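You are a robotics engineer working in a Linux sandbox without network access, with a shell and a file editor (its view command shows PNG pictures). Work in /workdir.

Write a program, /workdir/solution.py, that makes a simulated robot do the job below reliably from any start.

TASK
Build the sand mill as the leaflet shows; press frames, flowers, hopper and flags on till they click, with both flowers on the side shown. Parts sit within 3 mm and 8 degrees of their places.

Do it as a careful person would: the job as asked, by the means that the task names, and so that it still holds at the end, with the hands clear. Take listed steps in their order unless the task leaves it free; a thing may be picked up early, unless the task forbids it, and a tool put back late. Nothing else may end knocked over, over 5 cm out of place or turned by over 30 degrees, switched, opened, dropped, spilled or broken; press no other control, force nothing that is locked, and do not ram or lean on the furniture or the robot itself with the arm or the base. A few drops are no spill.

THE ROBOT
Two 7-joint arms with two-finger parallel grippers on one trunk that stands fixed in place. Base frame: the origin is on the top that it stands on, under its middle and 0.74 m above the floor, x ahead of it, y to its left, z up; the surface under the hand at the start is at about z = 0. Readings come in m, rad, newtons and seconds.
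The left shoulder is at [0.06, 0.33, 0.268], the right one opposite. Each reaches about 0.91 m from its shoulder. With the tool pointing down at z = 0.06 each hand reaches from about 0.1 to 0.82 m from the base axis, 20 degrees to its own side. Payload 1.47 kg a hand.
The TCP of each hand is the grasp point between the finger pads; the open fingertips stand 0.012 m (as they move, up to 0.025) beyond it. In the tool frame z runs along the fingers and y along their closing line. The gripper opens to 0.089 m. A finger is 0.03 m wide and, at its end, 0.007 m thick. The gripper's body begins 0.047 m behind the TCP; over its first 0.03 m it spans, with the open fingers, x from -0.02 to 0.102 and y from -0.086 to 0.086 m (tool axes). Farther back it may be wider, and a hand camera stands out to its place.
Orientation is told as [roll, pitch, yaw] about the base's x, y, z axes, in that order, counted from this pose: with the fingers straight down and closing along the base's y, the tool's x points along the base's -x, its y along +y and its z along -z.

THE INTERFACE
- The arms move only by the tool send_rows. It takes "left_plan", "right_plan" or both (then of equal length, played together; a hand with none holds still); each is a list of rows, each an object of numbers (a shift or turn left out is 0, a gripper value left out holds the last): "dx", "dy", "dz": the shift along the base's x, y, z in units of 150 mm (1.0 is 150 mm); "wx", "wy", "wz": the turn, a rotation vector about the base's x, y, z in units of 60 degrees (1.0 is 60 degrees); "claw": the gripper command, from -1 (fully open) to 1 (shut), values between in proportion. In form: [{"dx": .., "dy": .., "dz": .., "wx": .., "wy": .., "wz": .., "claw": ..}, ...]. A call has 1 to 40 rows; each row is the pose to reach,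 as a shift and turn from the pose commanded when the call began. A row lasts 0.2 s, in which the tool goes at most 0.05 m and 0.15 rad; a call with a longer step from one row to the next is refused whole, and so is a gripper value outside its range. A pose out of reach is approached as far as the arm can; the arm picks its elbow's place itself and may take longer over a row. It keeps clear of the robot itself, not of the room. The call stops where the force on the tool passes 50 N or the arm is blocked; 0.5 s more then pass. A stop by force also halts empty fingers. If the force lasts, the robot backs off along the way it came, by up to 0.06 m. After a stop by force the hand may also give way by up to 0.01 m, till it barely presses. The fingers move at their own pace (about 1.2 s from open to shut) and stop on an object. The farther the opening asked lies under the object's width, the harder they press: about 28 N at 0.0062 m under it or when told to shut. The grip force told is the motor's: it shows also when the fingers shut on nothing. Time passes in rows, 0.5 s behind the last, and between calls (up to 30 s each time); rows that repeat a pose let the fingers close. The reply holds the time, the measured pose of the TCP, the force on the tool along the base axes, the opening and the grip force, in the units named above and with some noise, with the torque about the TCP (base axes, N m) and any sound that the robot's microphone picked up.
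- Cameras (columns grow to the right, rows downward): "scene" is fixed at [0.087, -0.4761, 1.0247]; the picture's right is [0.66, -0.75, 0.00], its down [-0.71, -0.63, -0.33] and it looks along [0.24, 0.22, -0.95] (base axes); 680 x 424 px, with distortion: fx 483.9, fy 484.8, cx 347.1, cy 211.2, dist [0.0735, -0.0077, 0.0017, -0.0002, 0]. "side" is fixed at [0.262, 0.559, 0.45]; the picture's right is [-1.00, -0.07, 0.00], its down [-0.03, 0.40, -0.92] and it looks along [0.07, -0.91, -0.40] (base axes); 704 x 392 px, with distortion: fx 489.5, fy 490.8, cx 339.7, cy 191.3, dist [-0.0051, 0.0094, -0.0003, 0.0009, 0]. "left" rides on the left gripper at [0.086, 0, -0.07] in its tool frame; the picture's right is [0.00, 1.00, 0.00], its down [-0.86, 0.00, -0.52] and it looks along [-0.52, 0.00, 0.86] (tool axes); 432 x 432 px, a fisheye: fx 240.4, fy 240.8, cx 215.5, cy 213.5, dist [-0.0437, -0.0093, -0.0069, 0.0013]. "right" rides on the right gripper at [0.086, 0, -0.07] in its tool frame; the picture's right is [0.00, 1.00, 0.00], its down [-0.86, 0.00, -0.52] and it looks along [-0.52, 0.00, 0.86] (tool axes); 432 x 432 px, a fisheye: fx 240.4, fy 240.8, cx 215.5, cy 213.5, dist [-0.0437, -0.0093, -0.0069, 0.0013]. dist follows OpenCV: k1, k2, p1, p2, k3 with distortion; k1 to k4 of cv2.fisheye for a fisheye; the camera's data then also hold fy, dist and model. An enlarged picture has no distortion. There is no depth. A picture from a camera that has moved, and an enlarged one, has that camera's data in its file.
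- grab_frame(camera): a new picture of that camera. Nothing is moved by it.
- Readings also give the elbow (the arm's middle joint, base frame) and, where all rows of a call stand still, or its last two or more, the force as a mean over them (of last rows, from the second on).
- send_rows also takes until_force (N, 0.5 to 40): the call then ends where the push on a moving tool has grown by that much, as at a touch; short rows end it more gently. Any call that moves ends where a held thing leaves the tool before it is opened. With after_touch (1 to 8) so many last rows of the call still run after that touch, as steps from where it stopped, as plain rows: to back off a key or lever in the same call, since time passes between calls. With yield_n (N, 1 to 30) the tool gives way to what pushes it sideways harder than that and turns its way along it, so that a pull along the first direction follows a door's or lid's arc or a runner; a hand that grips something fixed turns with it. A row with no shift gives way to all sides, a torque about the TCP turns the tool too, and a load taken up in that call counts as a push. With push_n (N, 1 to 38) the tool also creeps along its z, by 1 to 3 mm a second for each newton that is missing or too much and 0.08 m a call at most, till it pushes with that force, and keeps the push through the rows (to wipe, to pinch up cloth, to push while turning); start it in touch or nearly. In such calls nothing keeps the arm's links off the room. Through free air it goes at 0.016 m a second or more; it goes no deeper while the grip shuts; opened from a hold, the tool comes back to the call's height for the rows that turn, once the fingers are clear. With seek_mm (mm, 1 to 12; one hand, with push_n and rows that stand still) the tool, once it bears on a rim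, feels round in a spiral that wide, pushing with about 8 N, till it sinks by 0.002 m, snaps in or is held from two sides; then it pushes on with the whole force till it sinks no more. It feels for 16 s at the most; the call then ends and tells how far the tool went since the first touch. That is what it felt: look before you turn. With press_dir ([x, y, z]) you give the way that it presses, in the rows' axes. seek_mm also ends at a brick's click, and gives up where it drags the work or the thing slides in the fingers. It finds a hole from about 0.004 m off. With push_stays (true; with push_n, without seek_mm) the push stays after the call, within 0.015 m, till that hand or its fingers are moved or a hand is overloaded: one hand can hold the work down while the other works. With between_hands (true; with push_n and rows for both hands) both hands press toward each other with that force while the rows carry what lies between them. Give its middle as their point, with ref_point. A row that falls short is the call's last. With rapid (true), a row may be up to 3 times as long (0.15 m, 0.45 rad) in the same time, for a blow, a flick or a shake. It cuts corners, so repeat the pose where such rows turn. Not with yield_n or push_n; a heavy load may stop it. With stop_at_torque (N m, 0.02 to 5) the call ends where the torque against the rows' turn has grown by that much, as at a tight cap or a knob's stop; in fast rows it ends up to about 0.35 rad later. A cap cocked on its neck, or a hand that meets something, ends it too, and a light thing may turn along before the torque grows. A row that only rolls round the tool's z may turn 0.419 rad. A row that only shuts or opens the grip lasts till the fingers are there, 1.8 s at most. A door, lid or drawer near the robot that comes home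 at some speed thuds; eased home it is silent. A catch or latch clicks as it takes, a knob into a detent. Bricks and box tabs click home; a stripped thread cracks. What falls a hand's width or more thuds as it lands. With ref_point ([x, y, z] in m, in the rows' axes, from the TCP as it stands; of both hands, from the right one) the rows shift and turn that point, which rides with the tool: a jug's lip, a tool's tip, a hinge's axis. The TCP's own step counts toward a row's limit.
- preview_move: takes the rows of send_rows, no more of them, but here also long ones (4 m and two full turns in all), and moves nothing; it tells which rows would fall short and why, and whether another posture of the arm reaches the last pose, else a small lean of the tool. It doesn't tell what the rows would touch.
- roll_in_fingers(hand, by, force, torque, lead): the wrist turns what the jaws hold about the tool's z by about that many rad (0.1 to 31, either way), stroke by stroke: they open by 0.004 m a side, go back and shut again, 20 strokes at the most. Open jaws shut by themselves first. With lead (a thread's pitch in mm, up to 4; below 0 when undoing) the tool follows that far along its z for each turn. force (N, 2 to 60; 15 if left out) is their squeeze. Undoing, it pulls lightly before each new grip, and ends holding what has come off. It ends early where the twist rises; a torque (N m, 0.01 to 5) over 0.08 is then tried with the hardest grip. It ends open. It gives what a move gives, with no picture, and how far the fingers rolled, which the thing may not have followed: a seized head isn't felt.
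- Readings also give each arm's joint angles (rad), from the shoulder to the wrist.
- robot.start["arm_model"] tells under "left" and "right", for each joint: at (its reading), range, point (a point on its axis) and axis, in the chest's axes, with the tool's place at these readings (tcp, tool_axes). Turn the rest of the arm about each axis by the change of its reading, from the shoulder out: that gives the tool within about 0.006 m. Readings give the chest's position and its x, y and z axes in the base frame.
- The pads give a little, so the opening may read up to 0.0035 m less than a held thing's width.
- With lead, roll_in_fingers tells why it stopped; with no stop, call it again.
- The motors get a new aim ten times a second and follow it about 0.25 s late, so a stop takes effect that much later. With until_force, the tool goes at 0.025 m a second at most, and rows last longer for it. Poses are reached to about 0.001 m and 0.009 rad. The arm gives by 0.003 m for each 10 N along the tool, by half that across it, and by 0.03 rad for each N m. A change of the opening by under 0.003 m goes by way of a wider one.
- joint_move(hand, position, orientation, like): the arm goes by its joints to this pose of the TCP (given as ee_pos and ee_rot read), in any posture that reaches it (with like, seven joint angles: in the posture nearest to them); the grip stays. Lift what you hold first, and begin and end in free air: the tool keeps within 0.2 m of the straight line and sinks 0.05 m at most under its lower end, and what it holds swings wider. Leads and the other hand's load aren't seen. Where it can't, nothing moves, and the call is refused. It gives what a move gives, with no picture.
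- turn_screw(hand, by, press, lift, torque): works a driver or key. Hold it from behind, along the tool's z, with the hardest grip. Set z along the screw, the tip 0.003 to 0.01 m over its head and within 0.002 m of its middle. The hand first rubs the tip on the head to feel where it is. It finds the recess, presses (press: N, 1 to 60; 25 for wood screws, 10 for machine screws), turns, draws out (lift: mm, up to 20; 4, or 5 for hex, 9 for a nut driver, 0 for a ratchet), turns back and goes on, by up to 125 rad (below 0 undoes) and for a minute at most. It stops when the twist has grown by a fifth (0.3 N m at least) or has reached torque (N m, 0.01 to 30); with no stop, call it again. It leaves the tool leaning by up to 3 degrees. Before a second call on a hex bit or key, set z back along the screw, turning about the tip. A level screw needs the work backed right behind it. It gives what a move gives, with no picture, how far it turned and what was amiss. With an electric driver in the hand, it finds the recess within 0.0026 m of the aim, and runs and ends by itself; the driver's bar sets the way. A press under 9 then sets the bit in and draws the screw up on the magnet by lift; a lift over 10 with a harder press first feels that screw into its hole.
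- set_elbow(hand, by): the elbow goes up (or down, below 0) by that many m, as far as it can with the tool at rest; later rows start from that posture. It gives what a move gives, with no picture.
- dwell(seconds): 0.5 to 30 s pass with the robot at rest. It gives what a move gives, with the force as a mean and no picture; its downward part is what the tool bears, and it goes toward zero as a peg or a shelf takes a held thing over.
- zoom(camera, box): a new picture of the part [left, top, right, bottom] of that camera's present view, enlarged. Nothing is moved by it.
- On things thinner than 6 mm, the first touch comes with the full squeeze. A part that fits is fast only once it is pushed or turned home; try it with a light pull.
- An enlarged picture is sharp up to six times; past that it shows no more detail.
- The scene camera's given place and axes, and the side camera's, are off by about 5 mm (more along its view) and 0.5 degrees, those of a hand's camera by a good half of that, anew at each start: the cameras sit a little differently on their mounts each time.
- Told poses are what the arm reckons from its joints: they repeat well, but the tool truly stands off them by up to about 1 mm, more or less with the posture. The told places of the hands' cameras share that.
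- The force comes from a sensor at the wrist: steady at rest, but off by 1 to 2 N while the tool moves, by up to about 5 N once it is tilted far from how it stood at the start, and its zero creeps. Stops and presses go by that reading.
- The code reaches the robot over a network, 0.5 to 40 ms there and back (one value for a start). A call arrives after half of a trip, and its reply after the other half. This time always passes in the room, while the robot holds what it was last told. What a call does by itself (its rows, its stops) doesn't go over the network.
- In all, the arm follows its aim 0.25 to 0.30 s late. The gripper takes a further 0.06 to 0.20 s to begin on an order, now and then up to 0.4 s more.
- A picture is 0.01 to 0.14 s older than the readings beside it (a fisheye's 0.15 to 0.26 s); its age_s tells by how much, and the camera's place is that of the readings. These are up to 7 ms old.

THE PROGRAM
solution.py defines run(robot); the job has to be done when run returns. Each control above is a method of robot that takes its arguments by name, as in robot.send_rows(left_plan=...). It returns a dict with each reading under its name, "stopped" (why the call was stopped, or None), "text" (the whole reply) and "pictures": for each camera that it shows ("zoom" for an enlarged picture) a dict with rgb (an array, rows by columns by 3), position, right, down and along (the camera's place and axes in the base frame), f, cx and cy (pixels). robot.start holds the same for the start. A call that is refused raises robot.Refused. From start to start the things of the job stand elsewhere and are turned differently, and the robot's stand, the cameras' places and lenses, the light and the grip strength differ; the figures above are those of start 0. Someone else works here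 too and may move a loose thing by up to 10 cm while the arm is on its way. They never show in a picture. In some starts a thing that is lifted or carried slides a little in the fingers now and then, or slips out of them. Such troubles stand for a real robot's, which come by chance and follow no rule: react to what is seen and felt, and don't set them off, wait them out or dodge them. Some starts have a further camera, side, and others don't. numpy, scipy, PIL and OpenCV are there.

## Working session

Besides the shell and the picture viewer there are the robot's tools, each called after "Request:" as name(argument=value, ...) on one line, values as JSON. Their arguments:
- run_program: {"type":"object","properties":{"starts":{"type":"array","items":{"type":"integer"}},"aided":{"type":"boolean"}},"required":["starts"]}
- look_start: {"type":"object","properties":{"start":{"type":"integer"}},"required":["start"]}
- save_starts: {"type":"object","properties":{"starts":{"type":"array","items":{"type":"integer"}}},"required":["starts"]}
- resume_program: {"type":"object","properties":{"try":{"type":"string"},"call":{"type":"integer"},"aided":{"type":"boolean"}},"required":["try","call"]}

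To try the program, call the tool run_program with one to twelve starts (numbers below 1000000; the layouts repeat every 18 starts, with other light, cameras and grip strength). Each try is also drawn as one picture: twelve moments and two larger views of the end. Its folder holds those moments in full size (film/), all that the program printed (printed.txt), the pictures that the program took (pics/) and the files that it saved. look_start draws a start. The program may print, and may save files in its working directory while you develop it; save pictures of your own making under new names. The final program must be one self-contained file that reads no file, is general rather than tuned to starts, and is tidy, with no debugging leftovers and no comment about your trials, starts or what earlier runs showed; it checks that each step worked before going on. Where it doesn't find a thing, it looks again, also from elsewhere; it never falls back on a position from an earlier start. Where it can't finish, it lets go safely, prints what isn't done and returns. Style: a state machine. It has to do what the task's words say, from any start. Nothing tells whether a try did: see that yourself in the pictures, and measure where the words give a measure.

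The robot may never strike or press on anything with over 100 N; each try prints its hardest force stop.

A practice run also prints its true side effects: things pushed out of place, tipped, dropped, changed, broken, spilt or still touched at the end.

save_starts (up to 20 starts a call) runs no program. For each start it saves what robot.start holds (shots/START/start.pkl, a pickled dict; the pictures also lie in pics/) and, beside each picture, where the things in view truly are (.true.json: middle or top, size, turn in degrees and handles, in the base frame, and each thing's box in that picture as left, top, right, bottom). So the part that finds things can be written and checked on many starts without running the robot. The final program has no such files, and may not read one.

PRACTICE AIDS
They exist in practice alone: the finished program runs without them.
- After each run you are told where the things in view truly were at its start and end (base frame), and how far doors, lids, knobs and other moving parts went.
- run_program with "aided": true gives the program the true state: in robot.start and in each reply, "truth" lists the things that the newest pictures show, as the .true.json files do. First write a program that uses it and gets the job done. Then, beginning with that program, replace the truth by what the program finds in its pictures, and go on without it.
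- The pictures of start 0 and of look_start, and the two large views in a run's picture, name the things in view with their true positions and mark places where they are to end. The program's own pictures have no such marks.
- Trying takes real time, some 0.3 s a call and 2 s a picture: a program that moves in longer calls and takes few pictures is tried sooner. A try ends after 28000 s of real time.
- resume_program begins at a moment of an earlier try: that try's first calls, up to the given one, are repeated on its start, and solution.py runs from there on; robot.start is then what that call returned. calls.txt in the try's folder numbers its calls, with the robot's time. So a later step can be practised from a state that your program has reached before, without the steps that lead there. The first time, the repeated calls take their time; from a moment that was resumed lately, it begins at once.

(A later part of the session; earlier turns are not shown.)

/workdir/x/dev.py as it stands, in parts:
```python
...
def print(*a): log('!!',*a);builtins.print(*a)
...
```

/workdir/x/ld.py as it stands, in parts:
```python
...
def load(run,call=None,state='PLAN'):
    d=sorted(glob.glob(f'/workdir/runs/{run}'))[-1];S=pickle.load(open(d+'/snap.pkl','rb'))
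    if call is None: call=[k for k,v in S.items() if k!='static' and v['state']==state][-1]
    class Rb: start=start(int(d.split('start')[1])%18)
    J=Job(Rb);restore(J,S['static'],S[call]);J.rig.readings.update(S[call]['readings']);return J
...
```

Request:
run_program(starts=[169,177,162,165,166,168,170,171,173,174,175,178])

```text
start 169: the program ran to its end; ended at 1334 s after 835 calls; force stops 0; side effects: none; picture: runs/055_start169/film.png
truly, at the start (base frame, m): green mill base middle [0.261, -0.046, 0.014], turned 164.0 degrees; white mill floor middle [0.099, -0.198, 0.008], turned 172.0 degrees; purple mill roof middle [0.282, -0.207, 0.008], turned -88.0 degrees; yellow mill wheel middle [0.198, 0.133, 0.031], turned -153.0 degrees; orange mill wheel middle [0.247, 0.295, 0.023], turned -174.0 degrees; red toy spade middle [0.34, -0.312, 0.053], turned -90.0 degrees; blue toy rake middle [0.34, -0.378, 0.048], turned -90.0 degrees; white sieve middle [0.475, 0.337, 0.014], turned -63.0 degrees; tall blue frame middle [0.345, 0.29, 0.055], turned -90.0 degrees; short teal frame middle [0.345, 0.24, 0.046], turned -90.0 degrees; tall blue frame middle [0.345, 0.19, 0.055], turned -90.0 degrees; short teal frame middle [0.345, 0.14, 0.046], turned -90.0 degrees; pink flower middle [0.241, -0.318, 0.03], turned -96.0 degrees; yellow flag middle [0.355, -0.193, 0.012], turned -39.0 degrees; pink flower middle [0.234, -0.378, 0.03], turned -88.0 degrees; yellow flag middle [0.407, -0.433, 0.004], turned -137.0 degrees
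truly, at the end (base frame, m): green mill base middle [0.298, -0.045, 0.014], turned -90.0 degrees; white mill floor middle [0.298, -0.045, 0.104], turned 91.0 degrees; purple mill roof middle [0.298, -0.046, 0.178], turned -89.0 degrees; yellow mill wheel middle [0.298, -0.052, 0.056], turned -179.0 degrees; orange mill wheel middle [0.299, -0.052, 0.139], turned -179.0 degrees; red toy spade middle [0.338, 0.017, 0.053], turned -90.0 degrees; blue toy rake middle [0.338, -0.108, 0.048], turned 91.0 degrees; white sieve middle [0.298, -0.045, 0.226], turned -95.0 degrees; tall blue frame middle [0.298, -0.075, 0.055], turned -89.0 degrees; short teal frame middle [0.299, -0.075, 0.138], turned -89.0 degrees; tall blue frame middle [0.298, -0.015, 0.055], turned -89.0 degrees; short teal frame middle [0.298, -0.015, 0.138], turned -89.0 degrees; pink flower middle [0.299, -0.092, 0.056], turned 1.0 degrees; yellow flag middle [0.309, -0.088, 0.214], turned -90.0 degrees; pink flower middle [0.299, -0.092, 0.139], turned -179.0 degrees; yellow flag middle [0.308, -0.003, 0.214], turned -89.0 degrees
PICK_UP: the hopper is not where it was expected
PICK_UP: the fingers met something on their way to the hopper

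start 177: the program ran to its end; ended at 1209 s after 809 calls; force stops 0; side effects: none; picture: runs/055_start177/film.png
truly, at the start (base frame, m): green mill base middle [0.263, -0.097, 0.014], turned -18.0 degrees; white mill floor middle [0.301, -0.25, 0.008], turned -78.0 degrees; purple mill roof middle [0.518, -0.417, 0.008], turned -98.0 degrees; yellow mill wheel middle [0.217, 0.052, 0.031], turned 174.0 degrees; orange mill wheel middle [0.146, 0.174, 0.023], turned -165.0 degrees; red toy spade middle [0.39, -0.362, 0.053], turned -90.0 degrees; blue toy rake middle [0.39, -0.428, 0.048], turned -90.0 degrees; white sieve middle [0.454, -0.129, 0.014], turned 63.0 degrees; tall blue frame middle [0.395, 0.24, 0.055], turned -90.0 degrees; short teal frame middle [0.395, 0.19, 0.046], turned -90.0 degrees; tall blue frame middle [0.395, 0.14, 0.055], turned -90.0 degrees; short teal frame middle [0.395, 0.09, 0.046], turned -90.0 degrees; pink flower middle [0.283, -0.369, 0.03], turned -88.0 degrees; yellow flag middle [0.284, -0.241, 0.017], turned -30.0 degrees; pink flower middle [0.27, -0.428, 0.03], turned -90.0 degrees; yellow flag middle [0.193, -0.367, 0.004], turned -130.0 degrees
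truly, at the end (base frame, m): green mill base middle [0.319, -0.097, 0.014], turned -90.0 degrees; white mill floor middle [0.319, -0.097, 0.104], turned -90.0 degrees; purple mill roof middle [0.318, -0.097, 0.178], turned -90.0 degrees; yellow mill wheel middle [0.319, -0.103, 0.056], turned 180.0 degrees; orange mill wheel middle [0.319, -0.103, 0.139], turned -179.0 degrees; red toy spade middle [0.359, -0.035, 0.053], turned -90.0 degrees; blue toy rake middle [0.359, -0.159, 0.048], turned 91.0 degrees; white sieve middle [0.318, -0.097, 0.226], turned 37.0 degrees; tall blue frame middle [0.319, -0.127, 0.055], turned -90.0 degrees; short teal frame middle [0.319, -0.127, 0.138], turned -90.0 degrees; tall blue frame middle [0.319, -0.067, 0.055], turned -90.0 degrees; short teal frame middle [0.318, -0.067, 0.138], turned -90.0 degrees; pink flower middle [0.319, -0.143, 0.056], turned 0.0 degrees; yellow flag middle [0.328, -0.139, 0.214], turned -89.0 degrees; pink flower middle [0.319, -0.143, 0.139], turned 1.0 degrees; yellow flag middle [0.328, -0.055, 0.214], turned -90.0 degrees
PICK_UP: the fingers met something on their way to the floor
PICK_UP: the floor is not where it was expected

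start 162: the program ran to its end; ended at 1294 s after 888 calls; force stops 0; side effects: none; picture: runs/055_start162/film.png
truly, at the start (base frame, m): green mill base middle [0.35, -0.245, 0.014], turned -89.0 degrees; white mill floor middle [0.265, -0.455, 0.008], turned -90.0 degrees; purple mill roof middle [0.382, -0.444, 0.008], turned 57.0 degrees; yellow mill wheel middle [0.153, -0.165, 0.031], turned 173.0 degrees; orange mill wheel middle [0.269, 0.058, 0.023], turned 180.0 degrees; red toy spade middle [0.39, -0.562, 0.053], turned -90.0 degrees; blue toy rake middle [0.39, -0.628, 0.048], turned -90.0 degrees; white sieve middle [0.208, -0.321, 0.014], turned -178.0 degrees; tall blue frame middle [0.395, 0.04, 0.055], turned -90.0 degrees; short teal frame middle [0.395, -0.01, 0.046], turned -90.0 degrees; tall blue frame middle [0.395, -0.06, 0.055], turned -90.0 degrees; short teal frame middle [0.395, -0.11, 0.046], turned -90.0 degrees; pink flower middle [0.326, -0.595, 0.03], turned -84.0 degrees; yellow flag middle [0.209, -0.373, 0.005], turned 18.0 degrees; pink flower middle [0.27, -0.613, 0.03], turned -90.0 degrees; yellow flag middle [0.307, -0.336, 0.007], turned -8.0 degrees
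truly, at the end (base frame, m): green mill base middle [0.352, -0.244, 0.014], turned -89.0 degrees; white mill floor middle [0.352, -0.245, 0.104], turned 91.0 degrees; purple mill roof middle [0.352, -0.245, 0.178], turned 92.0 degrees; yellow mill wheel middle [0.352, -0.251, 0.056], turned -179.0 degrees; orange mill wheel middle [0.351, -0.252, 0.139], turned -179.0 degrees; red toy spade middle [0.391, -0.181, 0.053], turned -87.0 degrees; blue toy rake middle [0.394, -0.305, 0.048], turned 91.0 degrees; white sieve middle [0.352, -0.244, 0.226], turned 110.0 degrees; tall blue frame middle [0.351, -0.214, 0.055], turned -89.0 degrees; short teal frame middle [0.352, -0.275, 0.138], turned -89.0 degrees; tall blue frame middle [0.353, -0.274, 0.055], turned -89.0 degrees; short teal frame middle [0.351, -0.215, 0.138], turned -89.0 degrees; pink flower middle [0.354, -0.291, 0.056], turned -179.0 degrees; yellow flag middle [0.36, -0.203, 0.214], turned -88.0 degrees; pink flower middle [0.352, -0.292, 0.139], turned 1.0 degrees; yellow flag middle [0.364, -0.286, 0.214], turned -87.0 degrees
PICK_UP: the right hand was stopped: stopped in row 5 (right hand): the held thing left the tool; the commanded pose is now the measured one
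INSPECT: the flower sits 3.7 mm and 0 degrees off
HAND_OVER: the flag has turned in the fingers
PICK_UP: seen from close by, the flag needs another grasp
PICK_UP: seen from close by, the flag needs another grasp

start 165: the program ran to its end; ended at 1248 s after 819 calls; force stops 0; side effects: none; picture: runs/055_start165/film.png
truly, at the start (base frame, m): green mill base middle [0.271, -0.031, 0.014], turned -91.0 degrees; white mill floor middle [0.121, -0.071, 0.008], turned -16.0 degrees; purple mill roof middle [0.316, -0.231, 0.008], turned -2.0 degrees; yellow mill wheel middle [0.114, 0.097, 0.031], turned -177.0 degrees; orange mill wheel middle [0.268, 0.274, 0.023], turned -174.0 degrees; red toy spade middle [0.34, -0.312, 0.053], turned -90.0 degrees; blue toy rake middle [0.34, -0.378, 0.048], turned -90.0 degrees; white sieve middle [0.144, 0.262, 0.014], turned -162.0 degrees; tall blue frame middle [0.345, 0.29, 0.055], turned -90.0 degrees; short teal frame middle [0.345, 0.24, 0.046], turned -90.0 degrees; tall blue frame middle [0.345, 0.19, 0.055], turned -90.0 degrees; short teal frame middle [0.345, 0.14, 0.046], turned -90.0 degrees; pink flower middle [0.283, -0.338, 0.03], turned -113.0 degrees; yellow flag middle [0.25, -0.216, 0.005], turned -20.0 degrees; pink flower middle [0.22, -0.378, 0.03], turned -90.0 degrees; yellow flag middle [0.314, -0.15, 0.004], turned -98.0 degrees
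truly, at the end (base frame, m): green mill base middle [0.318, -0.01, 0.014], turned -90.0 degrees; white mill floor middle [0.318, -0.01, 0.104], turned -89.0 degrees; purple mill roof middle [0.318, -0.01, 0.178], turned -89.0 degrees; yellow mill wheel middle [0.319, -0.016, 0.056], turned -180.0 degrees; orange mill wheel middle [0.319, -0.016, 0.139], turned -179.0 degrees; red toy spade middle [0.358, 0.052, 0.053], turned -91.0 degrees; blue toy rake middle [0.358, -0.072, 0.048], turned 89.0 degrees; white sieve middle [0.318, -0.01, 0.226], turned -62.0 degrees; tall blue frame middle [0.318, -0.04, 0.055], turned -90.0 degrees; short teal frame middle [0.319, -0.04, 0.138], turned -90.0 degrees; tall blue frame middle [0.318, 0.02, 0.055], turned -89.0 degrees; short teal frame middle [0.318, 0.02, 0.138], turned -89.0 degrees; pink flower middle [0.319, -0.056, 0.056], turned -180.0 degrees; yellow flag middle [0.328, -0.052, 0.214], turned -89.0 degrees; pink flower middle [0.319, -0.056, 0.139], turned 38.0 degrees; yellow flag middle [0.327, 0.032, 0.214], turned -89.0 degrees

start 166: the program ran to its end; ended at 1113 s after 735 calls; force stops 0; side effects: none; picture: runs/055_start166/film.png
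truly, at the start (base frame, m): green mill base middle [0.248, -0.269, 0.014], turned -93.0 degrees; white mill floor middle [0.206, -0.432, 0.008], turned -53.0 degrees; purple mill roof middle [0.374, -0.465, 0.008], turned -94.0 degrees; yellow mill wheel middle [0.261, -0.12, 0.031], turned 170.0 degrees; orange mill wheel middle [0.139, -0.059, 0.023], turned -152.0 degrees; red toy spade middle [0.39, -0.562, 0.053], turned -90.0 degrees; blue toy rake middle [0.39, -0.628, 0.048], turned -90.0 degrees; white sieve middle [0.456, -0.233, 0.014], turned -13.0 degrees; tall blue frame middle [0.395, 0.04, 0.055], turned -90.0 degrees; short teal frame middle [0.395, -0.01, 0.046], turned -90.0 degrees; tall blue frame middle [0.395, -0.06, 0.055], turned -90.0 degrees; short teal frame middle [0.395, -0.11, 0.046], turned -90.0 degrees; pink flower middle [0.295, -0.567, 0.03], turned -97.0 degrees; yellow flag middle [0.479, -0.553, 0.004], turned -63.0 degrees; pink flower middle [0.27, -0.628, 0.03], turned -90.0 degrees; yellow flag middle [0.185, -0.577, 0.015], turned 156.0 degrees
truly, at the end (base frame, m): green mill base middle [0.247, -0.268, 0.014], turned -93.0 degrees; white mill floor middle [0.247, -0.268, 0.104], turned 86.0 degrees; purple mill roof middle [0.248, -0.268, 0.178], turned -94.0 degrees; yellow mill wheel middle [0.247, -0.275, 0.056], turned 177.0 degrees; orange mill wheel middle [0.247, -0.275, 0.139], turned 176.0 degrees; red toy spade middle [0.291, -0.209, 0.053], turned -94.0 degrees; blue toy rake middle [0.283, -0.332, 0.048], turned 88.0 degrees; white sieve middle [0.247, -0.268, 0.226], turned -3.0 degrees; tall blue frame middle [0.246, -0.298, 0.055], turned -93.0 degrees; short teal frame middle [0.249, -0.238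, 0.138], turned -93.0 degrees; tall blue frame middle [0.249, -0.238, 0.055], turned -93.0 degrees; short teal frame middle [0.246, -0.298, 0.138], turned -93.0 degrees; pink flower middle [0.244, -0.315, 0.056], turned 177.0 degrees; yellow flag middle [0.255, -0.31, 0.214], turned -93.0 degrees; pink flower middle [0.245, -0.315, 0.139], turned -2.0 degrees; yellow flag middle [0.26, -0.227, 0.214], turned -94.0 degrees
INSERT: the rake caught on its way in

start 168: the program ran to its end; ended at 1563 s after 1057 calls; force stops 1, the hardest at 50 N; side effects: none; picture: runs/055_start168/film.png
truly, at the start (base frame, m): green mill base middle [0.263, -0.118, 0.014], turned -180.0 degrees; white mill floor middle [0.188, -0.308, 0.008], turned -146.0 degrees; purple mill roof middle [0.355, -0.303, 0.008], turned -91.0 degrees; yellow mill wheel middle [0.183, 0.015, 0.031], turned -143.0 degrees; orange mill wheel middle [0.214, 0.15, 0.023], turned -155.0 degrees; red toy spade middle [0.39, -0.412, 0.053], turned -90.0 degrees; blue toy rake middle [0.39, -0.478, 0.048], turned -90.0 degrees; white sieve middle [0.425, -0.094, 0.014], turned -1.0 degrees; tall blue frame middle [0.395, 0.19, 0.055], turned -90.0 degrees; short teal frame middle [0.395, 0.14, 0.046], turned -90.0 degrees; tall blue frame middle [0.395, 0.09, 0.055], turned -90.0 degrees; short teal frame middle [0.395, 0.04, 0.046], turned -90.0 degrees; pink flower middle [0.286, -0.423, 0.03], turned -91.0 degrees; yellow flag middle [0.208, -0.501, 0.004], turned 6.0 degrees; pink flower middle [0.269, -0.478, 0.03], turned -88.0 degrees; yellow flag middle [0.508, -0.533, 0.004], turned -76.0 degrees
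truly, at the end (base frame, m): green mill base middle [0.321, -0.119, 0.014], turned -90.0 degrees; white mill floor middle [0.321, -0.12, 0.104], turned 90.0 degrees; purple mill roof middle [0.321, -0.119, 0.178], turned -90.0 degrees; yellow mill wheel middle [0.321, -0.125, 0.056], turned -180.0 degrees; orange mill wheel middle [0.321, -0.126, 0.139], turned -180.0 degrees; red toy spade middle [0.361, -0.057, 0.053], turned -90.0 degrees; blue toy rake middle [0.361, -0.181, 0.048], turned 89.0 degrees; white sieve middle [0.321, -0.119, 0.226], turned -19.0 degrees; tall blue frame middle [0.321, -0.089, 0.055], turned -90.0 degrees; short teal frame middle [0.321, -0.15, 0.138], turned -90.0 degrees; tall blue frame middle [0.321, -0.149, 0.055], turned -90.0 degrees; short teal frame middle [0.321, -0.09, 0.138], turned -90.0 degrees; pink flower middle [0.321, -0.165, 0.056], turned 0.0 degrees; yellow flag middle [0.331, -0.161, 0.214], turned -90.0 degrees; pink flower middle [0.321, -0.166, 0.139], turned 0.0 degrees; yellow flag middle [0.331, -0.077, 0.214], turned -90.0 degrees
PICK_UP: the left hand was stopped: stopped in row 2 (left hand): the force on the tool passed its limit at 50 N (the readings are from after the stop); the commanded pose is now the measured one
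INSERT: the floor has turned in the fingers
PICK_UP: the hopper is not where it was expected
PICK_UP: no free way for the left arm
PICK_UP: no free way for the left arm
HAND_OVER: the flag has turned in the fingers

start 170: the program ran to its end; ended at 1415 s after 915 calls; force stops 0; side effects: none; picture: runs/055_start170/film.png
truly, at the start (base frame, m): green mill base middle [0.36, -0.092, 0.014], turned -142.0 degrees; white mill floor middle [0.297, -0.266, 0.008], turned -93.0 degrees; purple mill roof middle [0.149, -0.026, 0.008], turned 5.0 degrees; yellow mill wheel middle [0.282, 0.066, 0.031], turned -176.0 degrees; orange mill wheel middle [0.251, 0.261, 0.023], turned 157.0 degrees; red toy spade middle [0.39, -0.362, 0.053], turned -90.0 degrees; blue toy rake middle [0.39, -0.428, 0.048], turned -90.0 degrees; white sieve middle [0.503, 0.184, 0.014], turned -96.0 degrees; tall blue frame middle [0.395, 0.24, 0.055], turned -90.0 degrees; short teal frame middle [0.395, 0.19, 0.046], turned -90.0 degrees; tall blue frame middle [0.395, 0.14, 0.055], turned -90.0 degrees; short teal frame middle [0.395, 0.09, 0.046], turned -90.0 degrees; pink flower middle [0.285, -0.368, 0.03], turned -85.0 degrees; yellow flag middle [0.159, -0.237, 0.004], turned -164.0 degrees; pink flower middle [0.27, -0.428, 0.03], turned -90.0 degrees; yellow flag middle [0.232, -0.383, 0.016], turned -37.0 degrees
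truly, at the end (base frame, m): green mill base middle [0.318, -0.101, 0.014], turned -90.0 degrees; white mill floor middle [0.317, -0.102, 0.104], turned -90.0 degrees; purple mill roof middle [0.317, -0.102, 0.178], turned -91.0 degrees; yellow mill wheel middle [0.318, -0.108, 0.056], turned 180.0 degrees; orange mill wheel middle [0.318, -0.108, 0.139], turned 180.0 degrees; red toy spade middle [0.358, -0.04, 0.053], turned 90.0 degrees; blue toy rake middle [0.357, -0.164, 0.048], turned 89.0 degrees; white sieve middle [0.316, -0.102, 0.226], turned -148.0 degrees; tall blue frame middle [0.318, -0.071, 0.055], turned -90.0 degrees; short teal frame middle [0.318, -0.072, 0.138], turned -90.0 degrees; tall blue frame middle [0.318, -0.131, 0.055], turned -90.0 degrees; short teal frame middle [0.317, -0.132, 0.138], turned -90.0 degrees; pink flower middle [0.318, -0.148, 0.056], turned 0.0 degrees; yellow flag middle [0.326, -0.145, 0.214], turned -91.0 degrees; pink flower middle [0.318, -0.148, 0.139], turned 176.0 degrees; yellow flag middle [0.327, -0.06, 0.214], turned -90.0 degrees
PICK_UP: the fingers did not close on the flower
PICK_UP: the flower is not where it was expected
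INSERT: the right arm was stopped: stopped (right hand): the held thing left the tool; the commanded pose is now the measured one
HAND_OVER: the flag has turned in the fingers
HAND_OVER: the hands cannot meet with the flag
HAND_OVER: the hands cannot meet with the flag

start 171: the program ran to its end; ended at 1070 s after 738 calls; force stops 0; side effects: none; picture: runs/055_start171/film.png
truly, at the start (base frame, m): green mill base middle [0.349, -0.057, 0.014], turned -96.0 degrees; white mill floor middle [0.078, -0.189, 0.008], turned -90.0 degrees; purple mill roof middle [0.325, -0.236, 0.008], turned 12.0 degrees; yellow mill wheel middle [0.268, 0.091, 0.031], turned -174.0 degrees; orange mill wheel middle [0.174, 0.197, 0.023], turned -168.0 degrees; red toy spade middle [0.39, -0.362, 0.053], turned -90.0 degrees; blue toy rake middle [0.39, -0.428, 0.048], turned -90.0 degrees; white sieve middle [0.212, -0.01, 0.014], turned 157.0 degrees; tall blue frame middle [0.395, 0.24, 0.055], turned -90.0 degrees; short teal frame middle [0.395, 0.19, 0.046], turned -90.0 degrees; tall blue frame middle [0.395, 0.14, 0.055], turned -90.0 degrees; short teal frame middle [0.395, 0.09, 0.046], turned -90.0 degrees; pink flower middle [0.288, -0.372, 0.03], turned -91.0 degrees; yellow flag middle [0.24, -0.385, 0.013], turned 176.0 degrees; pink flower middle [0.27, -0.428, 0.03], turned -90.0 degrees; yellow flag middle [0.446, -0.272, 0.013], turned 160.0 degrees
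truly, at the end (base frame, m): green mill base middle [0.349, -0.057, 0.014], turned -96.0 degrees; white mill floor middle [0.349, -0.056, 0.104], turned 84.0 degrees; purple mill roof middle [0.348, -0.057, 0.178], turned -96.0 degrees; yellow mill wheel middle [0.349, -0.063, 0.056], turned 175.0 degrees; orange mill wheel middle [0.349, -0.063, 0.139], turned 175.0 degrees; red toy spade middle [0.395, 0.001, 0.053], turned -97.0 degrees; blue toy rake middle [0.382, -0.123, 0.048], turned 85.0 degrees; white sieve middle [0.348, -0.057, 0.226], turned 134.0 degrees; tall blue frame middle [0.352, -0.027, 0.055], turned -95.0 degrees; short teal frame middle [0.352, -0.027, 0.138], turned -96.0 degrees; tall blue frame middle [0.346, -0.087, 0.055], turned -96.0 degrees; short teal frame middle [0.346, -0.086, 0.138], turned -96.0 degrees; pink flower middle [0.345, -0.103, 0.056], turned -5.0 degrees; yellow flag middle [0.362, -0.017, 0.214], turned -103.0 degrees; pink flower middle [0.345, -0.103, 0.139], turned 174.0 degrees; yellow flag middle [0.354, -0.099, 0.214], turned -96.0 degrees
HAND_OVER: the flag has turned in the fingers

start 173: the program ran to its end; ended at 1233 s after 818 calls; force stops 0; side effects: none; picture: runs/055_start173/film.png
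truly, at the start (base frame, m): green mill base middle [0.315, -0.055, 0.014], turned -87.0 degrees; white mill floor middle [0.184, -0.162, 0.008], turned -100.0 degrees; purple mill roof middle [0.357, -0.218, 0.008], turned -6.0 degrees; yellow mill wheel middle [0.291, 0.095, 0.031], turned -175.0 degrees; orange mill wheel middle [0.215, 0.213, 0.023], turned -160.0 degrees; red toy spade middle [0.39, -0.362, 0.053], turned -90.0 degrees; blue toy rake middle [0.39, -0.428, 0.048], turned -90.0 degrees; white sieve middle [0.436, -0.136, 0.014], turned -66.0 degrees; tall blue frame middle [0.395, 0.24, 0.055], turned -90.0 degrees; short teal frame middle [0.395, 0.19, 0.046], turned -90.0 degrees; tall blue frame middle [0.395, 0.14, 0.055], turned -90.0 degrees; short teal frame middle [0.395, 0.09, 0.046], turned -90.0 degrees; pink flower middle [0.31, -0.366, 0.03], turned -105.0 degrees; yellow flag middle [0.488, -0.081, 0.004], turned -30.0 degrees; pink flower middle [0.27, -0.428, 0.03], turned -90.0 degrees; yellow flag middle [0.3, -0.254, 0.004], turned 38.0 degrees
truly, at the end (base frame, m): green mill base middle [0.314, -0.053, 0.014], turned -87.0 degrees; white mill floor middle [0.313, -0.053, 0.104], turned -86.0 degrees; purple mill roof middle [0.313, -0.053, 0.178], turned -86.0 degrees; yellow mill wheel middle [0.314, -0.06, 0.056], turned 4.0 degrees; orange mill wheel middle [0.314, -0.06, 0.139], turned -176.0 degrees; red toy spade middle [0.35, 0.011, 0.053], turned -87.0 degrees; blue toy rake middle [0.357, -0.113, 0.048], turned 94.0 degrees; white sieve middle [0.312, -0.053, 0.226], turned -72.0 degrees; tall blue frame middle [0.315, -0.083, 0.055], turned 94.0 degrees; short teal frame middle [0.311, -0.023, 0.138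], turned -86.0 degrees; tall blue frame middle [0.312, -0.023, 0.055], turned -86.0 degrees; short teal frame middle [0.316, -0.083, 0.138], turned -86.0 degrees; pink flower middle [0.316, -0.1, 0.056], turned 4.0 degrees; yellow flag middle [0.32, -0.01, 0.214], turned -87.0 degrees; pink flower middle [0.317, -0.1, 0.139], turned -178.0 degrees; yellow flag middle [0.326, -0.094, 0.214], turned -86.0 degrees
INSERT: the left arm was stopped: stopped (left hand): the held thing left the tool; the commanded pose is now the measured one
PLAN: no way was found to fetch the blue frame

start 174: the program ran to its end; ended at 1063 s after 716 calls; force stops 0; side effects: none; picture: runs/055_start174/film.png
truly, at the start (base frame, m): green mill base middle [0.389, -0.103, 0.014], turned -113.0 degrees; white mill floor middle [0.209, -0.256, 0.008], turned -131.0 degrees; purple mill roof middle [0.199, -0.13, 0.008], turned 162.0 degrees; yellow mill wheel middle [0.274, 0.106, 0.031], turned -168.0 degrees; orange mill wheel middle [0.218, 0.219, 0.023], turned -164.0 degrees; red toy spade middle [0.39, -0.362, 0.053], turned -90.0 degrees; blue toy rake middle [0.39, -0.428, 0.048], turned -90.0 degrees; white sieve middle [0.195, 0.0, 0.014], turned -4.0 degrees; tall blue frame middle [0.395, 0.24, 0.055], turned -90.0 degrees; short teal frame middle [0.395, 0.19, 0.046], turned -90.0 degrees; tall blue frame middle [0.395, 0.14, 0.055], turned -90.0 degrees; short teal frame middle [0.395, 0.09, 0.046], turned -90.0 degrees; pink flower middle [0.308, -0.367, 0.03], turned -98.0 degrees; yellow flag middle [0.198, -0.461, 0.004], turned 92.0 degrees; pink flower middle [0.27, -0.428, 0.03], turned -90.0 degrees; yellow flag middle [0.229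, -0.194, 0.004], turned 84.0 degrees
truly, at the end (base frame, m): green mill base middle [0.338, -0.102, 0.014], turned -90.0 degrees; white mill floor middle [0.337, -0.102, 0.104], turned 91.0 degrees; purple mill roof middle [0.336, -0.102, 0.178], turned 90.0 degrees; yellow mill wheel middle [0.337, -0.109, 0.056], turned -179.0 degrees; orange mill wheel middle [0.337, -0.109, 0.139], turned -179.0 degrees; red toy spade middle [0.377, -0.04, 0.053], turned -92.0 degrees; blue toy rake middle [0.378, -0.164, 0.048], turned 90.0 degrees; white sieve middle [0.336, -0.102, 0.226], turned 9.0 degrees; tall blue frame middle [0.337, -0.072, 0.055], turned -90.0 degrees; short teal frame middle [0.337, -0.072, 0.138], turned -90.0 degrees; tall blue frame middle [0.338, -0.132, 0.055], turned -89.0 degrees; short teal frame middle [0.337, -0.132, 0.138], turned -90.0 degrees; pink flower middle [0.338, -0.149, 0.056], turned -179.0 degrees; yellow flag middle [0.346, -0.06, 0.214], turned -90.0 degrees; pink flower middle [0.338, -0.149, 0.139], turned 180.0 degrees; yellow flag middle [0.347, -0.144, 0.214], turned -89.0 degrees
HAND_OVER: no free way for the right arm
HAND_OVER: no free way for the right arm

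start 175: the program ran to its end; ended at 1523 s after 927 calls; force stops 0; side effects: none; picture: runs/055_start175/film.png
truly, at the start (base frame, m): green mill base middle [0.32, -0.357, 0.014], turned -94.0 degrees; white mill floor middle [0.148, -0.475, 0.008], turned 156.0 degrees; purple mill roof middle [0.291, -0.567, 0.008], turned -83.0 degrees; yellow mill wheel middle [0.159, -0.251, 0.031], turned 176.0 degrees; orange mill wheel middle [0.187, -0.14, 0.023], turned -170.0 degrees; red toy spade middle [0.39, -0.662, 0.053], turned -90.0 degrees; blue toy rake middle [0.39, -0.728, 0.048], turned -90.0 degrees; white sieve middle [0.168, -0.38, 0.014], turned 22.0 degrees; tall blue frame middle [0.395, -0.06, 0.055], turned -90.0 degrees; short teal frame middle [0.395, -0.11, 0.046], turned -90.0 degrees; tall blue frame middle [0.395, -0.16, 0.055], turned -90.0 degrees; short teal frame middle [0.395, -0.21, 0.046], turned -90.0 degrees; pink flower middle [0.34, -0.664, 0.03], turned -93.0 degrees; yellow flag middle [0.205, -0.652, 0.004], turned 100.0 degrees; pink flower middle [0.27, -0.728, 0.03], turned -90.0 degrees; yellow flag middle [0.153, -0.719, 0.004], turned 101.0 degrees
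truly, at the end (base frame, m): green mill base middle [0.318, -0.357, 0.014], turned -94.0 degrees; white mill floor middle [0.317, -0.356, 0.104], turned 86.0 degrees; purple mill roof middle [0.317, -0.356, 0.178], turned -93.0 degrees; yellow mill wheel middle [0.318, -0.363, 0.056], turned 176.0 degrees; orange mill wheel middle [0.316, -0.363, 0.139], turned 176.0 degrees; red toy spade middle [0.362, -0.298, 0.053], turned -95.0 degrees; blue toy rake middle [0.354, -0.421, 0.048], turned 87.0 degrees; white sieve middle [0.317, -0.356, 0.226], turned 73.0 degrees; tall blue frame middle [0.32, -0.327, 0.055], turned -94.0 degrees; short teal frame middle [0.315, -0.386, 0.138], turned -94.0 degrees; tall blue frame middle [0.316, -0.387, 0.055], turned -94.0 degrees; short teal frame middle [0.319, -0.327, 0.138], turned -94.0 degrees; pink flower middle [0.315, -0.403, 0.056], turned 176.0 degrees; yellow flag middle [0.329, -0.315, 0.214], turned -93.0 degrees; pink flower middle [0.313, -0.403, 0.139], turned 176.0 degrees; yellow flag middle [0.325, -0.399, 0.214], turned -94.0 degrees
PICK_UP: the fingers met something on their way to the yellow wheel
PICK_UP: the fingers met something on their way to the yellow wheel
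PICK_UP: the fingers did not close on the yellow wheel
PICK_UP: the yellow wheel is not where it was expected
HAND_OVER: the flag has turned in the fingers
HAND_OVER: the right arm was stopped: stopped (left hand): the held thing left the tool; the commanded pose is now the measured one
RESEAT: the left hand was stopped: out of reach
RECOVER: the left hand was stopped: out of reach

start 178: the program ran to its end; ended at 1117 s after 770 calls; force stops 0; side effects: none; picture: runs/055_start178/film.png
truly, at the start (base frame, m): green mill base middle [0.306, -0.065, 0.014], turned -70.0 degrees; white mill floor middle [0.18, -0.265, 0.008], turned -18.0 degrees; purple mill roof middle [0.356, -0.246, 0.008], turned -83.0 degrees; yellow mill wheel middle [0.224, 0.114, 0.031], turned -172.0 degrees; orange mill wheel middle [0.213, 0.244, 0.023], turned -150.0 degrees; red toy spade middle [0.39, -0.362, 0.053], turned -90.0 degrees; blue toy rake middle [0.39, -0.428, 0.048], turned -90.0 degrees; white sieve middle [0.458, -0.042, 0.014], turned -76.0 degrees; tall blue frame middle [0.395, 0.24, 0.055], turned -90.0 degrees; short teal frame middle [0.395, 0.19, 0.046], turned -90.0 degrees; tall blue frame middle [0.395, 0.14, 0.055], turned -90.0 degrees; short teal frame middle [0.395, 0.09, 0.046], turned -90.0 degrees; pink flower middle [0.27, -0.362, 0.03], turned -90.0 degrees; yellow flag middle [0.276, -0.218, 0.015], turned 169.0 degrees; pink flower middle [0.325, -0.413, 0.03], turned -85.0 degrees; yellow flag middle [0.364, -0.305, 0.015], turned 113.0 degrees
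truly, at the end (base frame, m): green mill base middle [0.318, -0.064, 0.014], turned -89.0 degrees; white mill floor middle [0.318, -0.064, 0.104], turned -88.0 degrees; purple mill roof middle [0.318, -0.063, 0.178], turned -89.0 degrees; yellow mill wheel middle [0.318, -0.07, 0.056], turned -179.0 degrees; orange mill wheel middle [0.318, -0.07, 0.139], turned -179.0 degrees; red toy spade middle [0.357, -0.001, 0.053], turned -92.0 degrees; blue toy rake middle [0.359, -0.125, 0.048], turned 92.0 degrees; white sieve middle [0.318, -0.063, 0.226], turned -79.0 degrees; tall blue frame middle [0.318, -0.034, 0.055], turned -89.0 degrees; short teal frame middle [0.317, -0.034, 0.138], turned -88.0 degrees; tall blue frame middle [0.319, -0.094, 0.055], turned -89.0 degrees; short teal frame middle [0.319, -0.094, 0.138], turned -89.0 degrees; pink flower middle [0.319, -0.11, 0.056], turned 1.0 degrees; yellow flag middle [0.329, -0.105, 0.214], turned -89.0 degrees; pink flower middle [0.319, -0.11, 0.139], turned 1.0 degrees; yellow flag middle [0.327, -0.021, 0.214], turned -89.0 degrees
```

```bash
cd /workdir; cp solution.py x/solution055.py; ls runs/055_start168 runs/055_start168/film; grep -v 'send_rows$\|joint_move$\|dwell$\|zoom$\|grab_frame$' runs/055_start168/calls.txt | head; sed -n 30,130p runs/055_start168/calls.txt | awk '{printf "%s:%s:%s ",$1,$2,substr($4,1,1)}'; ls runs/055_start168/pics | head -5; cat runs/055_start175/printed.txt; grep -h 'CHECK flag' runs/05[134]*/out.txt | awk '{print $5}' | sort -n | tr '\n' ' '
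```

```text
runs/055_start168:
calls.txt
film
film.png
pics
printed.txt
solution.py

runs/055_start168/film:
00_0s.png
01_63s.png
02_100s.png
03_161s.png
04_254s.png
05_353s.png
06_547s.png
07_731s.png
08_910s.png
09_1123s.png
10_1311s.png
11_1563s.png
30:44.5:d 31:44.5:g 32:44.6:z 33:46.8:j 34:47.8:d 35:47.8:g 36:47.9:z 37:63.5:z 38:63.5:z 39:65.3:z 40:65.4:z 41:67.5:z 42:67.6:z 43:69.6:z 44:69.7:z 45:71.5:z 46:73.2:z 47:75.3:z 48:76.9:z 49:80.4:z 50:81.6:z 51:81.7:z 52:82.7:z 53:83.7:z 54:84.7:z 55:85.6:z 56:87.6:z 57:90.9:z 58:99.9:s 59:104.3:j 60:105.4:d 61:105.4:z 62:105.5:z 63:107.6:s 64:111.0:s 65:112.5:s 66:114.1:s 67:115.3:s 68:117.8:j 69:123.0:s 70:124.3:s 71:125.5:s 72:127.1:s 73:128.1:d 74:128.2:z 75:128.2:z 76:133.6:s 77:135.3:j 78:137.4:j 79:138.4:d 80:138.5:z 81:140.5:s 82:143.8:s 83:145.4:s 84:147.0:s 85:148.6:s 86:151.0:j 87:152.4:j 88:154.0:j 89:155.1:j 90:157.7:s 91:158.7:d 92:158.8:z 93:158.8:z 94:160.4:s 95:161.5:d 96:161.5:z 97:161.6:z 98:163.0:s 99:165.6:s 100:166.6:d 101:167.8:s 102:169.0:s 103:170.2:s 104:171.3:s 105:172.5:s 106:174.3:s 107:175.5:s 108:177.2:s 109:178.3:d 110:178.3:z 111:178.4:z 112:182.3:s 113:187.4:j 114:190.7:j 115:191.8:d 116:191.8:z 117:191.9:z 118:193.3:s 119:196.7:s 120:198.3:s 121:200.0:s 122:201.6:s 123:204.1:j 124:205.4:j 125:208.4:s 126:209.4:d 127:209.4:z 128:209.5:z 129:211.1:s 130:212.1:d 000_left.json
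000_left.png
000_right.json
000_right.png
000_scene.json
PICK_UP: the fingers met something on their way to the yellow wheel
PICK_UP: the fingers met something on their way to the yellow wheel
PICK_UP: the fingers did not close on the yellow wheel
PICK_UP: the yellow wheel is not where it was expected
HAND_OVER: the flag has turned in the fingers
HAND_OVER: the right arm was stopped: stopped (left hand): the held thing left the tool; the commanded pose is now the measured one
RESEAT: the left hand was stopped: out of reach
RECOVER: the left hand was stopped: out of reach
0.1 0.1 0.1 0.1 0.2 0.2 0.2 0.2 0.2 0.2 0.3 0.3 0.3 0.3 0.3 0.3 0.3 0.3 0.3 0.3 0.4 0.4 0.4 0.4 0.4 0.4 0.4 0.4 0.4 0.4 0.4 0.4 0.5 0.5 0.5 0.5 0.5 0.5 0.6 0.6 0.6 0.7 0.8 0.8 0.8 0.9 1.1 1.1 1.3 4.9 8.2 9.1 9.1 10.3 
```

View /workdir/runs/055_start168/film.png

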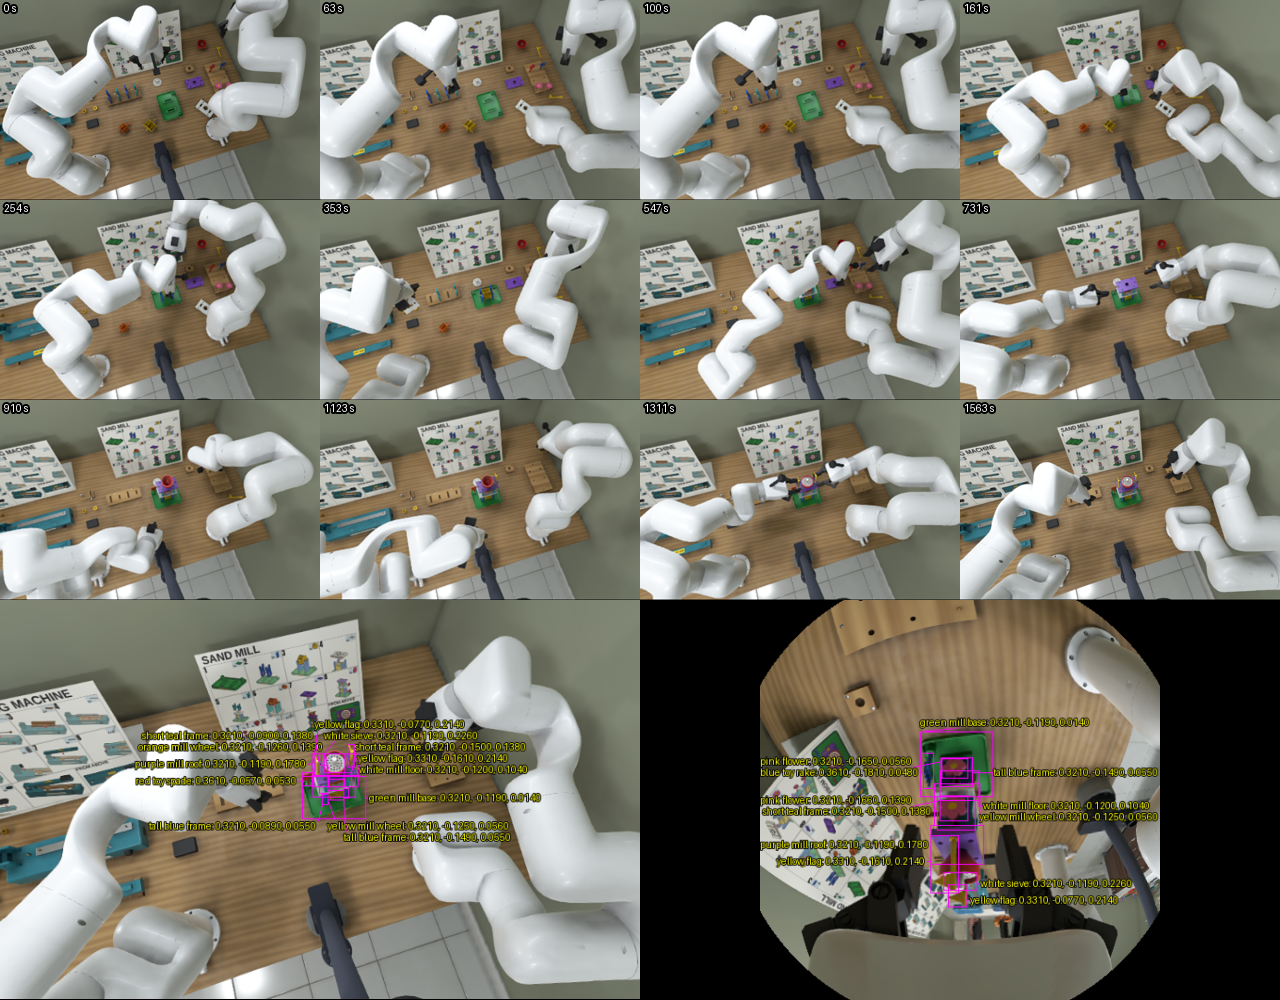

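View /workdir/runs/055_start171/film.png

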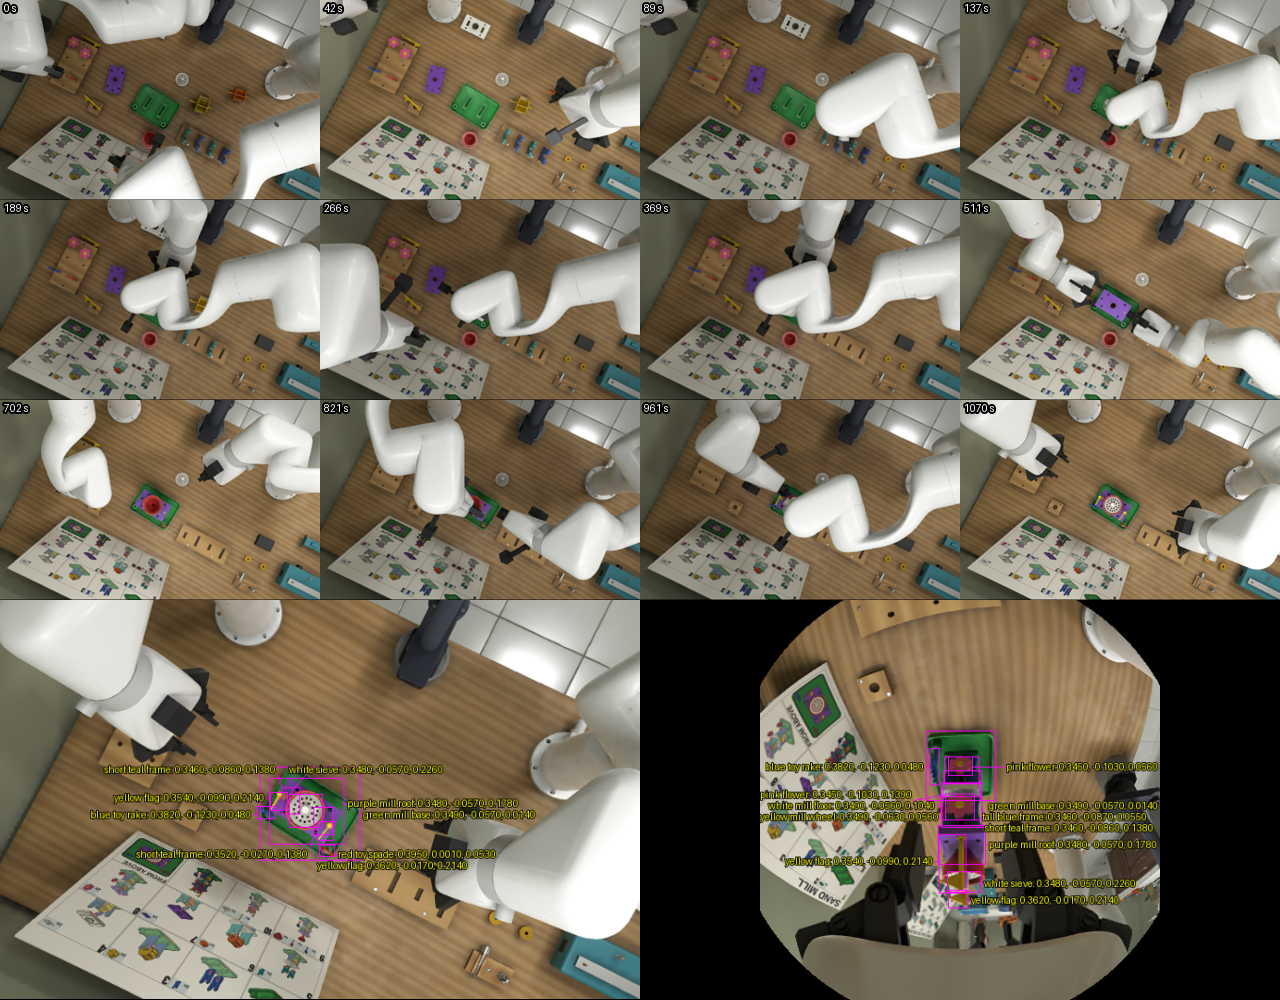

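```bash
cd /workdir; sed -n 165,260p runs/055_start168/calls.txt | awk '{printf "%s:%s:%s ",$1,$2,substr($4,1,1)}'; echo; cat > x/t23.py <<'E'
import sys,glob,json,cv2,numpy as np
d=glob.glob('runs/'+sys.argv[1])[0];a,b=map(int,sys.argv[2:4])
calls=[int(l.split()[0]) for l in open(d+'/calls.txt') if 'zoom' in l or 'grab' in l]
pics=sorted(glob.glob(d+'/pics/*.png'),key=lambda f:int(f.split('/')[-1].split('_')[0]))
ims=[]
for c,p in list(zip(calls[::-1],pics[::-1]))[::-1]:
    if a<=c<=b:
        j=json.load(open(p[:-3]+'json'));print(c,p.split('/')[-1],np.round(j['position'],3),np.round(j['along'],2))
        im=cv2.resize(cv2.imread(p),(320,320));cv2.putText(im,str(c),(5,20),0,.6,(0,255,255),2);ims.append(im)
ims+=[0*ims[0]]*(-len(ims)%4);cv2.imwrite('m0.png',np.concatenate([np.concatenate(ims[k:k+4],1) for k in range(0,len(ims),4)]))
E
python3 x/t23.py 055_start168 172 212; grep -h 'CHECK flag' runs/05[134]*/out.txt | awk '$5>3' ; grep -l 'CHECK flag [0-9.]* mm \(4.9\|8.2\|9.1\|10.3\)' runs/05[134]*/out.txt
```

```text
165:258.0:d 166:258.1:z 167:258.1:z 168:259.8:s 169:268.4:s 170:269.6:s 171:270.9:s 172:272.1:s 173:274.0:s 174:275.1:d 175:275.1:z 176:275.2:z 177:280.7:s 178:282.3:j 179:285.5:j 180:286.6:d 181:286.6:z 182:286.7:z 183:288.3:s 184:291.7:s 185:293.8:s 186:295.4:s 187:296.4:s 188:297.4:s 189:299.4:j 190:301.0:j 191:302.5:j 192:304.5:s 193:305.5:d 194:305.6:z 195:305.6:z 196:309.6:s 197:312.1:j 198:313.7:j 199:315.3:j 200:316.9:j 201:318.0:j 202:319.1:j 203:320.2:d 204:320.2:g 205:324.6:j 206:325.6:d 207:325.7:g 208:327.3:j 209:328.5:j 210:329.6:j 211:330.7:d 212:330.7:g 213:333.1:j 214:335.3:j 215:336.3:d 216:336.3:g 217:338.5:j 218:340.6:j 219:342.6:j 220:344.6:j 221:345.7:d 222:345.7:g 223:347.4:j 224:349.1:j 225:350.7:j 226:352.4:j 227:353.4:d 228:353.4:g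 229:355.2:j 230:356.8:j 231:357.9:d 232:357.9:g 233:359.5:j 234:361.0:j 235:362.5:j 236:363.9:j 237:365.4:j 238:366.9:j 239:368.4:j 240:369.9:j 241:370.9:d 242:371.0:g 243:376.6:j 244:378.1:j 245:379.5:j 246:380.9:j 247:382.2:j 248:384.7:j 249:386.4:s 250:387.5:d 251:387.5:z 252:387.6:z 253:389.4:s 254:390.5:d 255:390.5:z 256:390.6:z 257:392.3:s 258:393.8:s 259:395.2:s 260:396.4:s 
175 206_zoom.png [ 0.32  -0.204  0.2  ] [ 0.01  0.52 -0.85]
176 207_zoom.png [ 0.533 -0.24   0.203] [-0.81  0.47 -0.35]
181 213_zoom.png [ 0.291 -0.238  0.129] [-0.59 -0.41 -0.69]
182 214_zoom.png [ 0.534 -0.24   0.203] [-0.81  0.47 -0.35]
194 227_zoom.png [ 0.321 -0.224  0.19 ] [-0.    0.72 -0.69]
195 228_zoom.png [ 0.533 -0.24   0.203] [-0.81  0.47 -0.35]
204 238_right.png [ 0.227 -0.261  0.461] [-0.05  0.3  -0.95]
207 241_right.png [ 0.35 -0.06  0.46] [ 0.11 -0.29 -0.95]
212 246_right.png [ 0.328 -0.314  0.46 ] [-0.3   0.05 -0.95]
  CHECK flag 0.5 mm 4.9 deg (-41.9 0.4 182.0 | 0.1 -0.1 4.9)
  CHECK flag 0.6 mm 8.2 deg (-42.2 0.4 182.0 | 0.3 -0.0 8.2)
  CHECK flag 0.8 mm 10.3 deg (-42.1 0.4 182.3 | 0.1 0.1 10.3)
  CHECK flag 0.9 mm 9.1 deg (42.2 0.5 182.5 | -0.1 -0.2 -9.1)
  CHECK flag 0.9 mm 9.1 deg (42.4 0.5 182.3 | 0.1 -0.2 -9.1)
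runs/051_start128/out.txt
runs/051_start131/out.txt
runs/051_start135/out.txt
```

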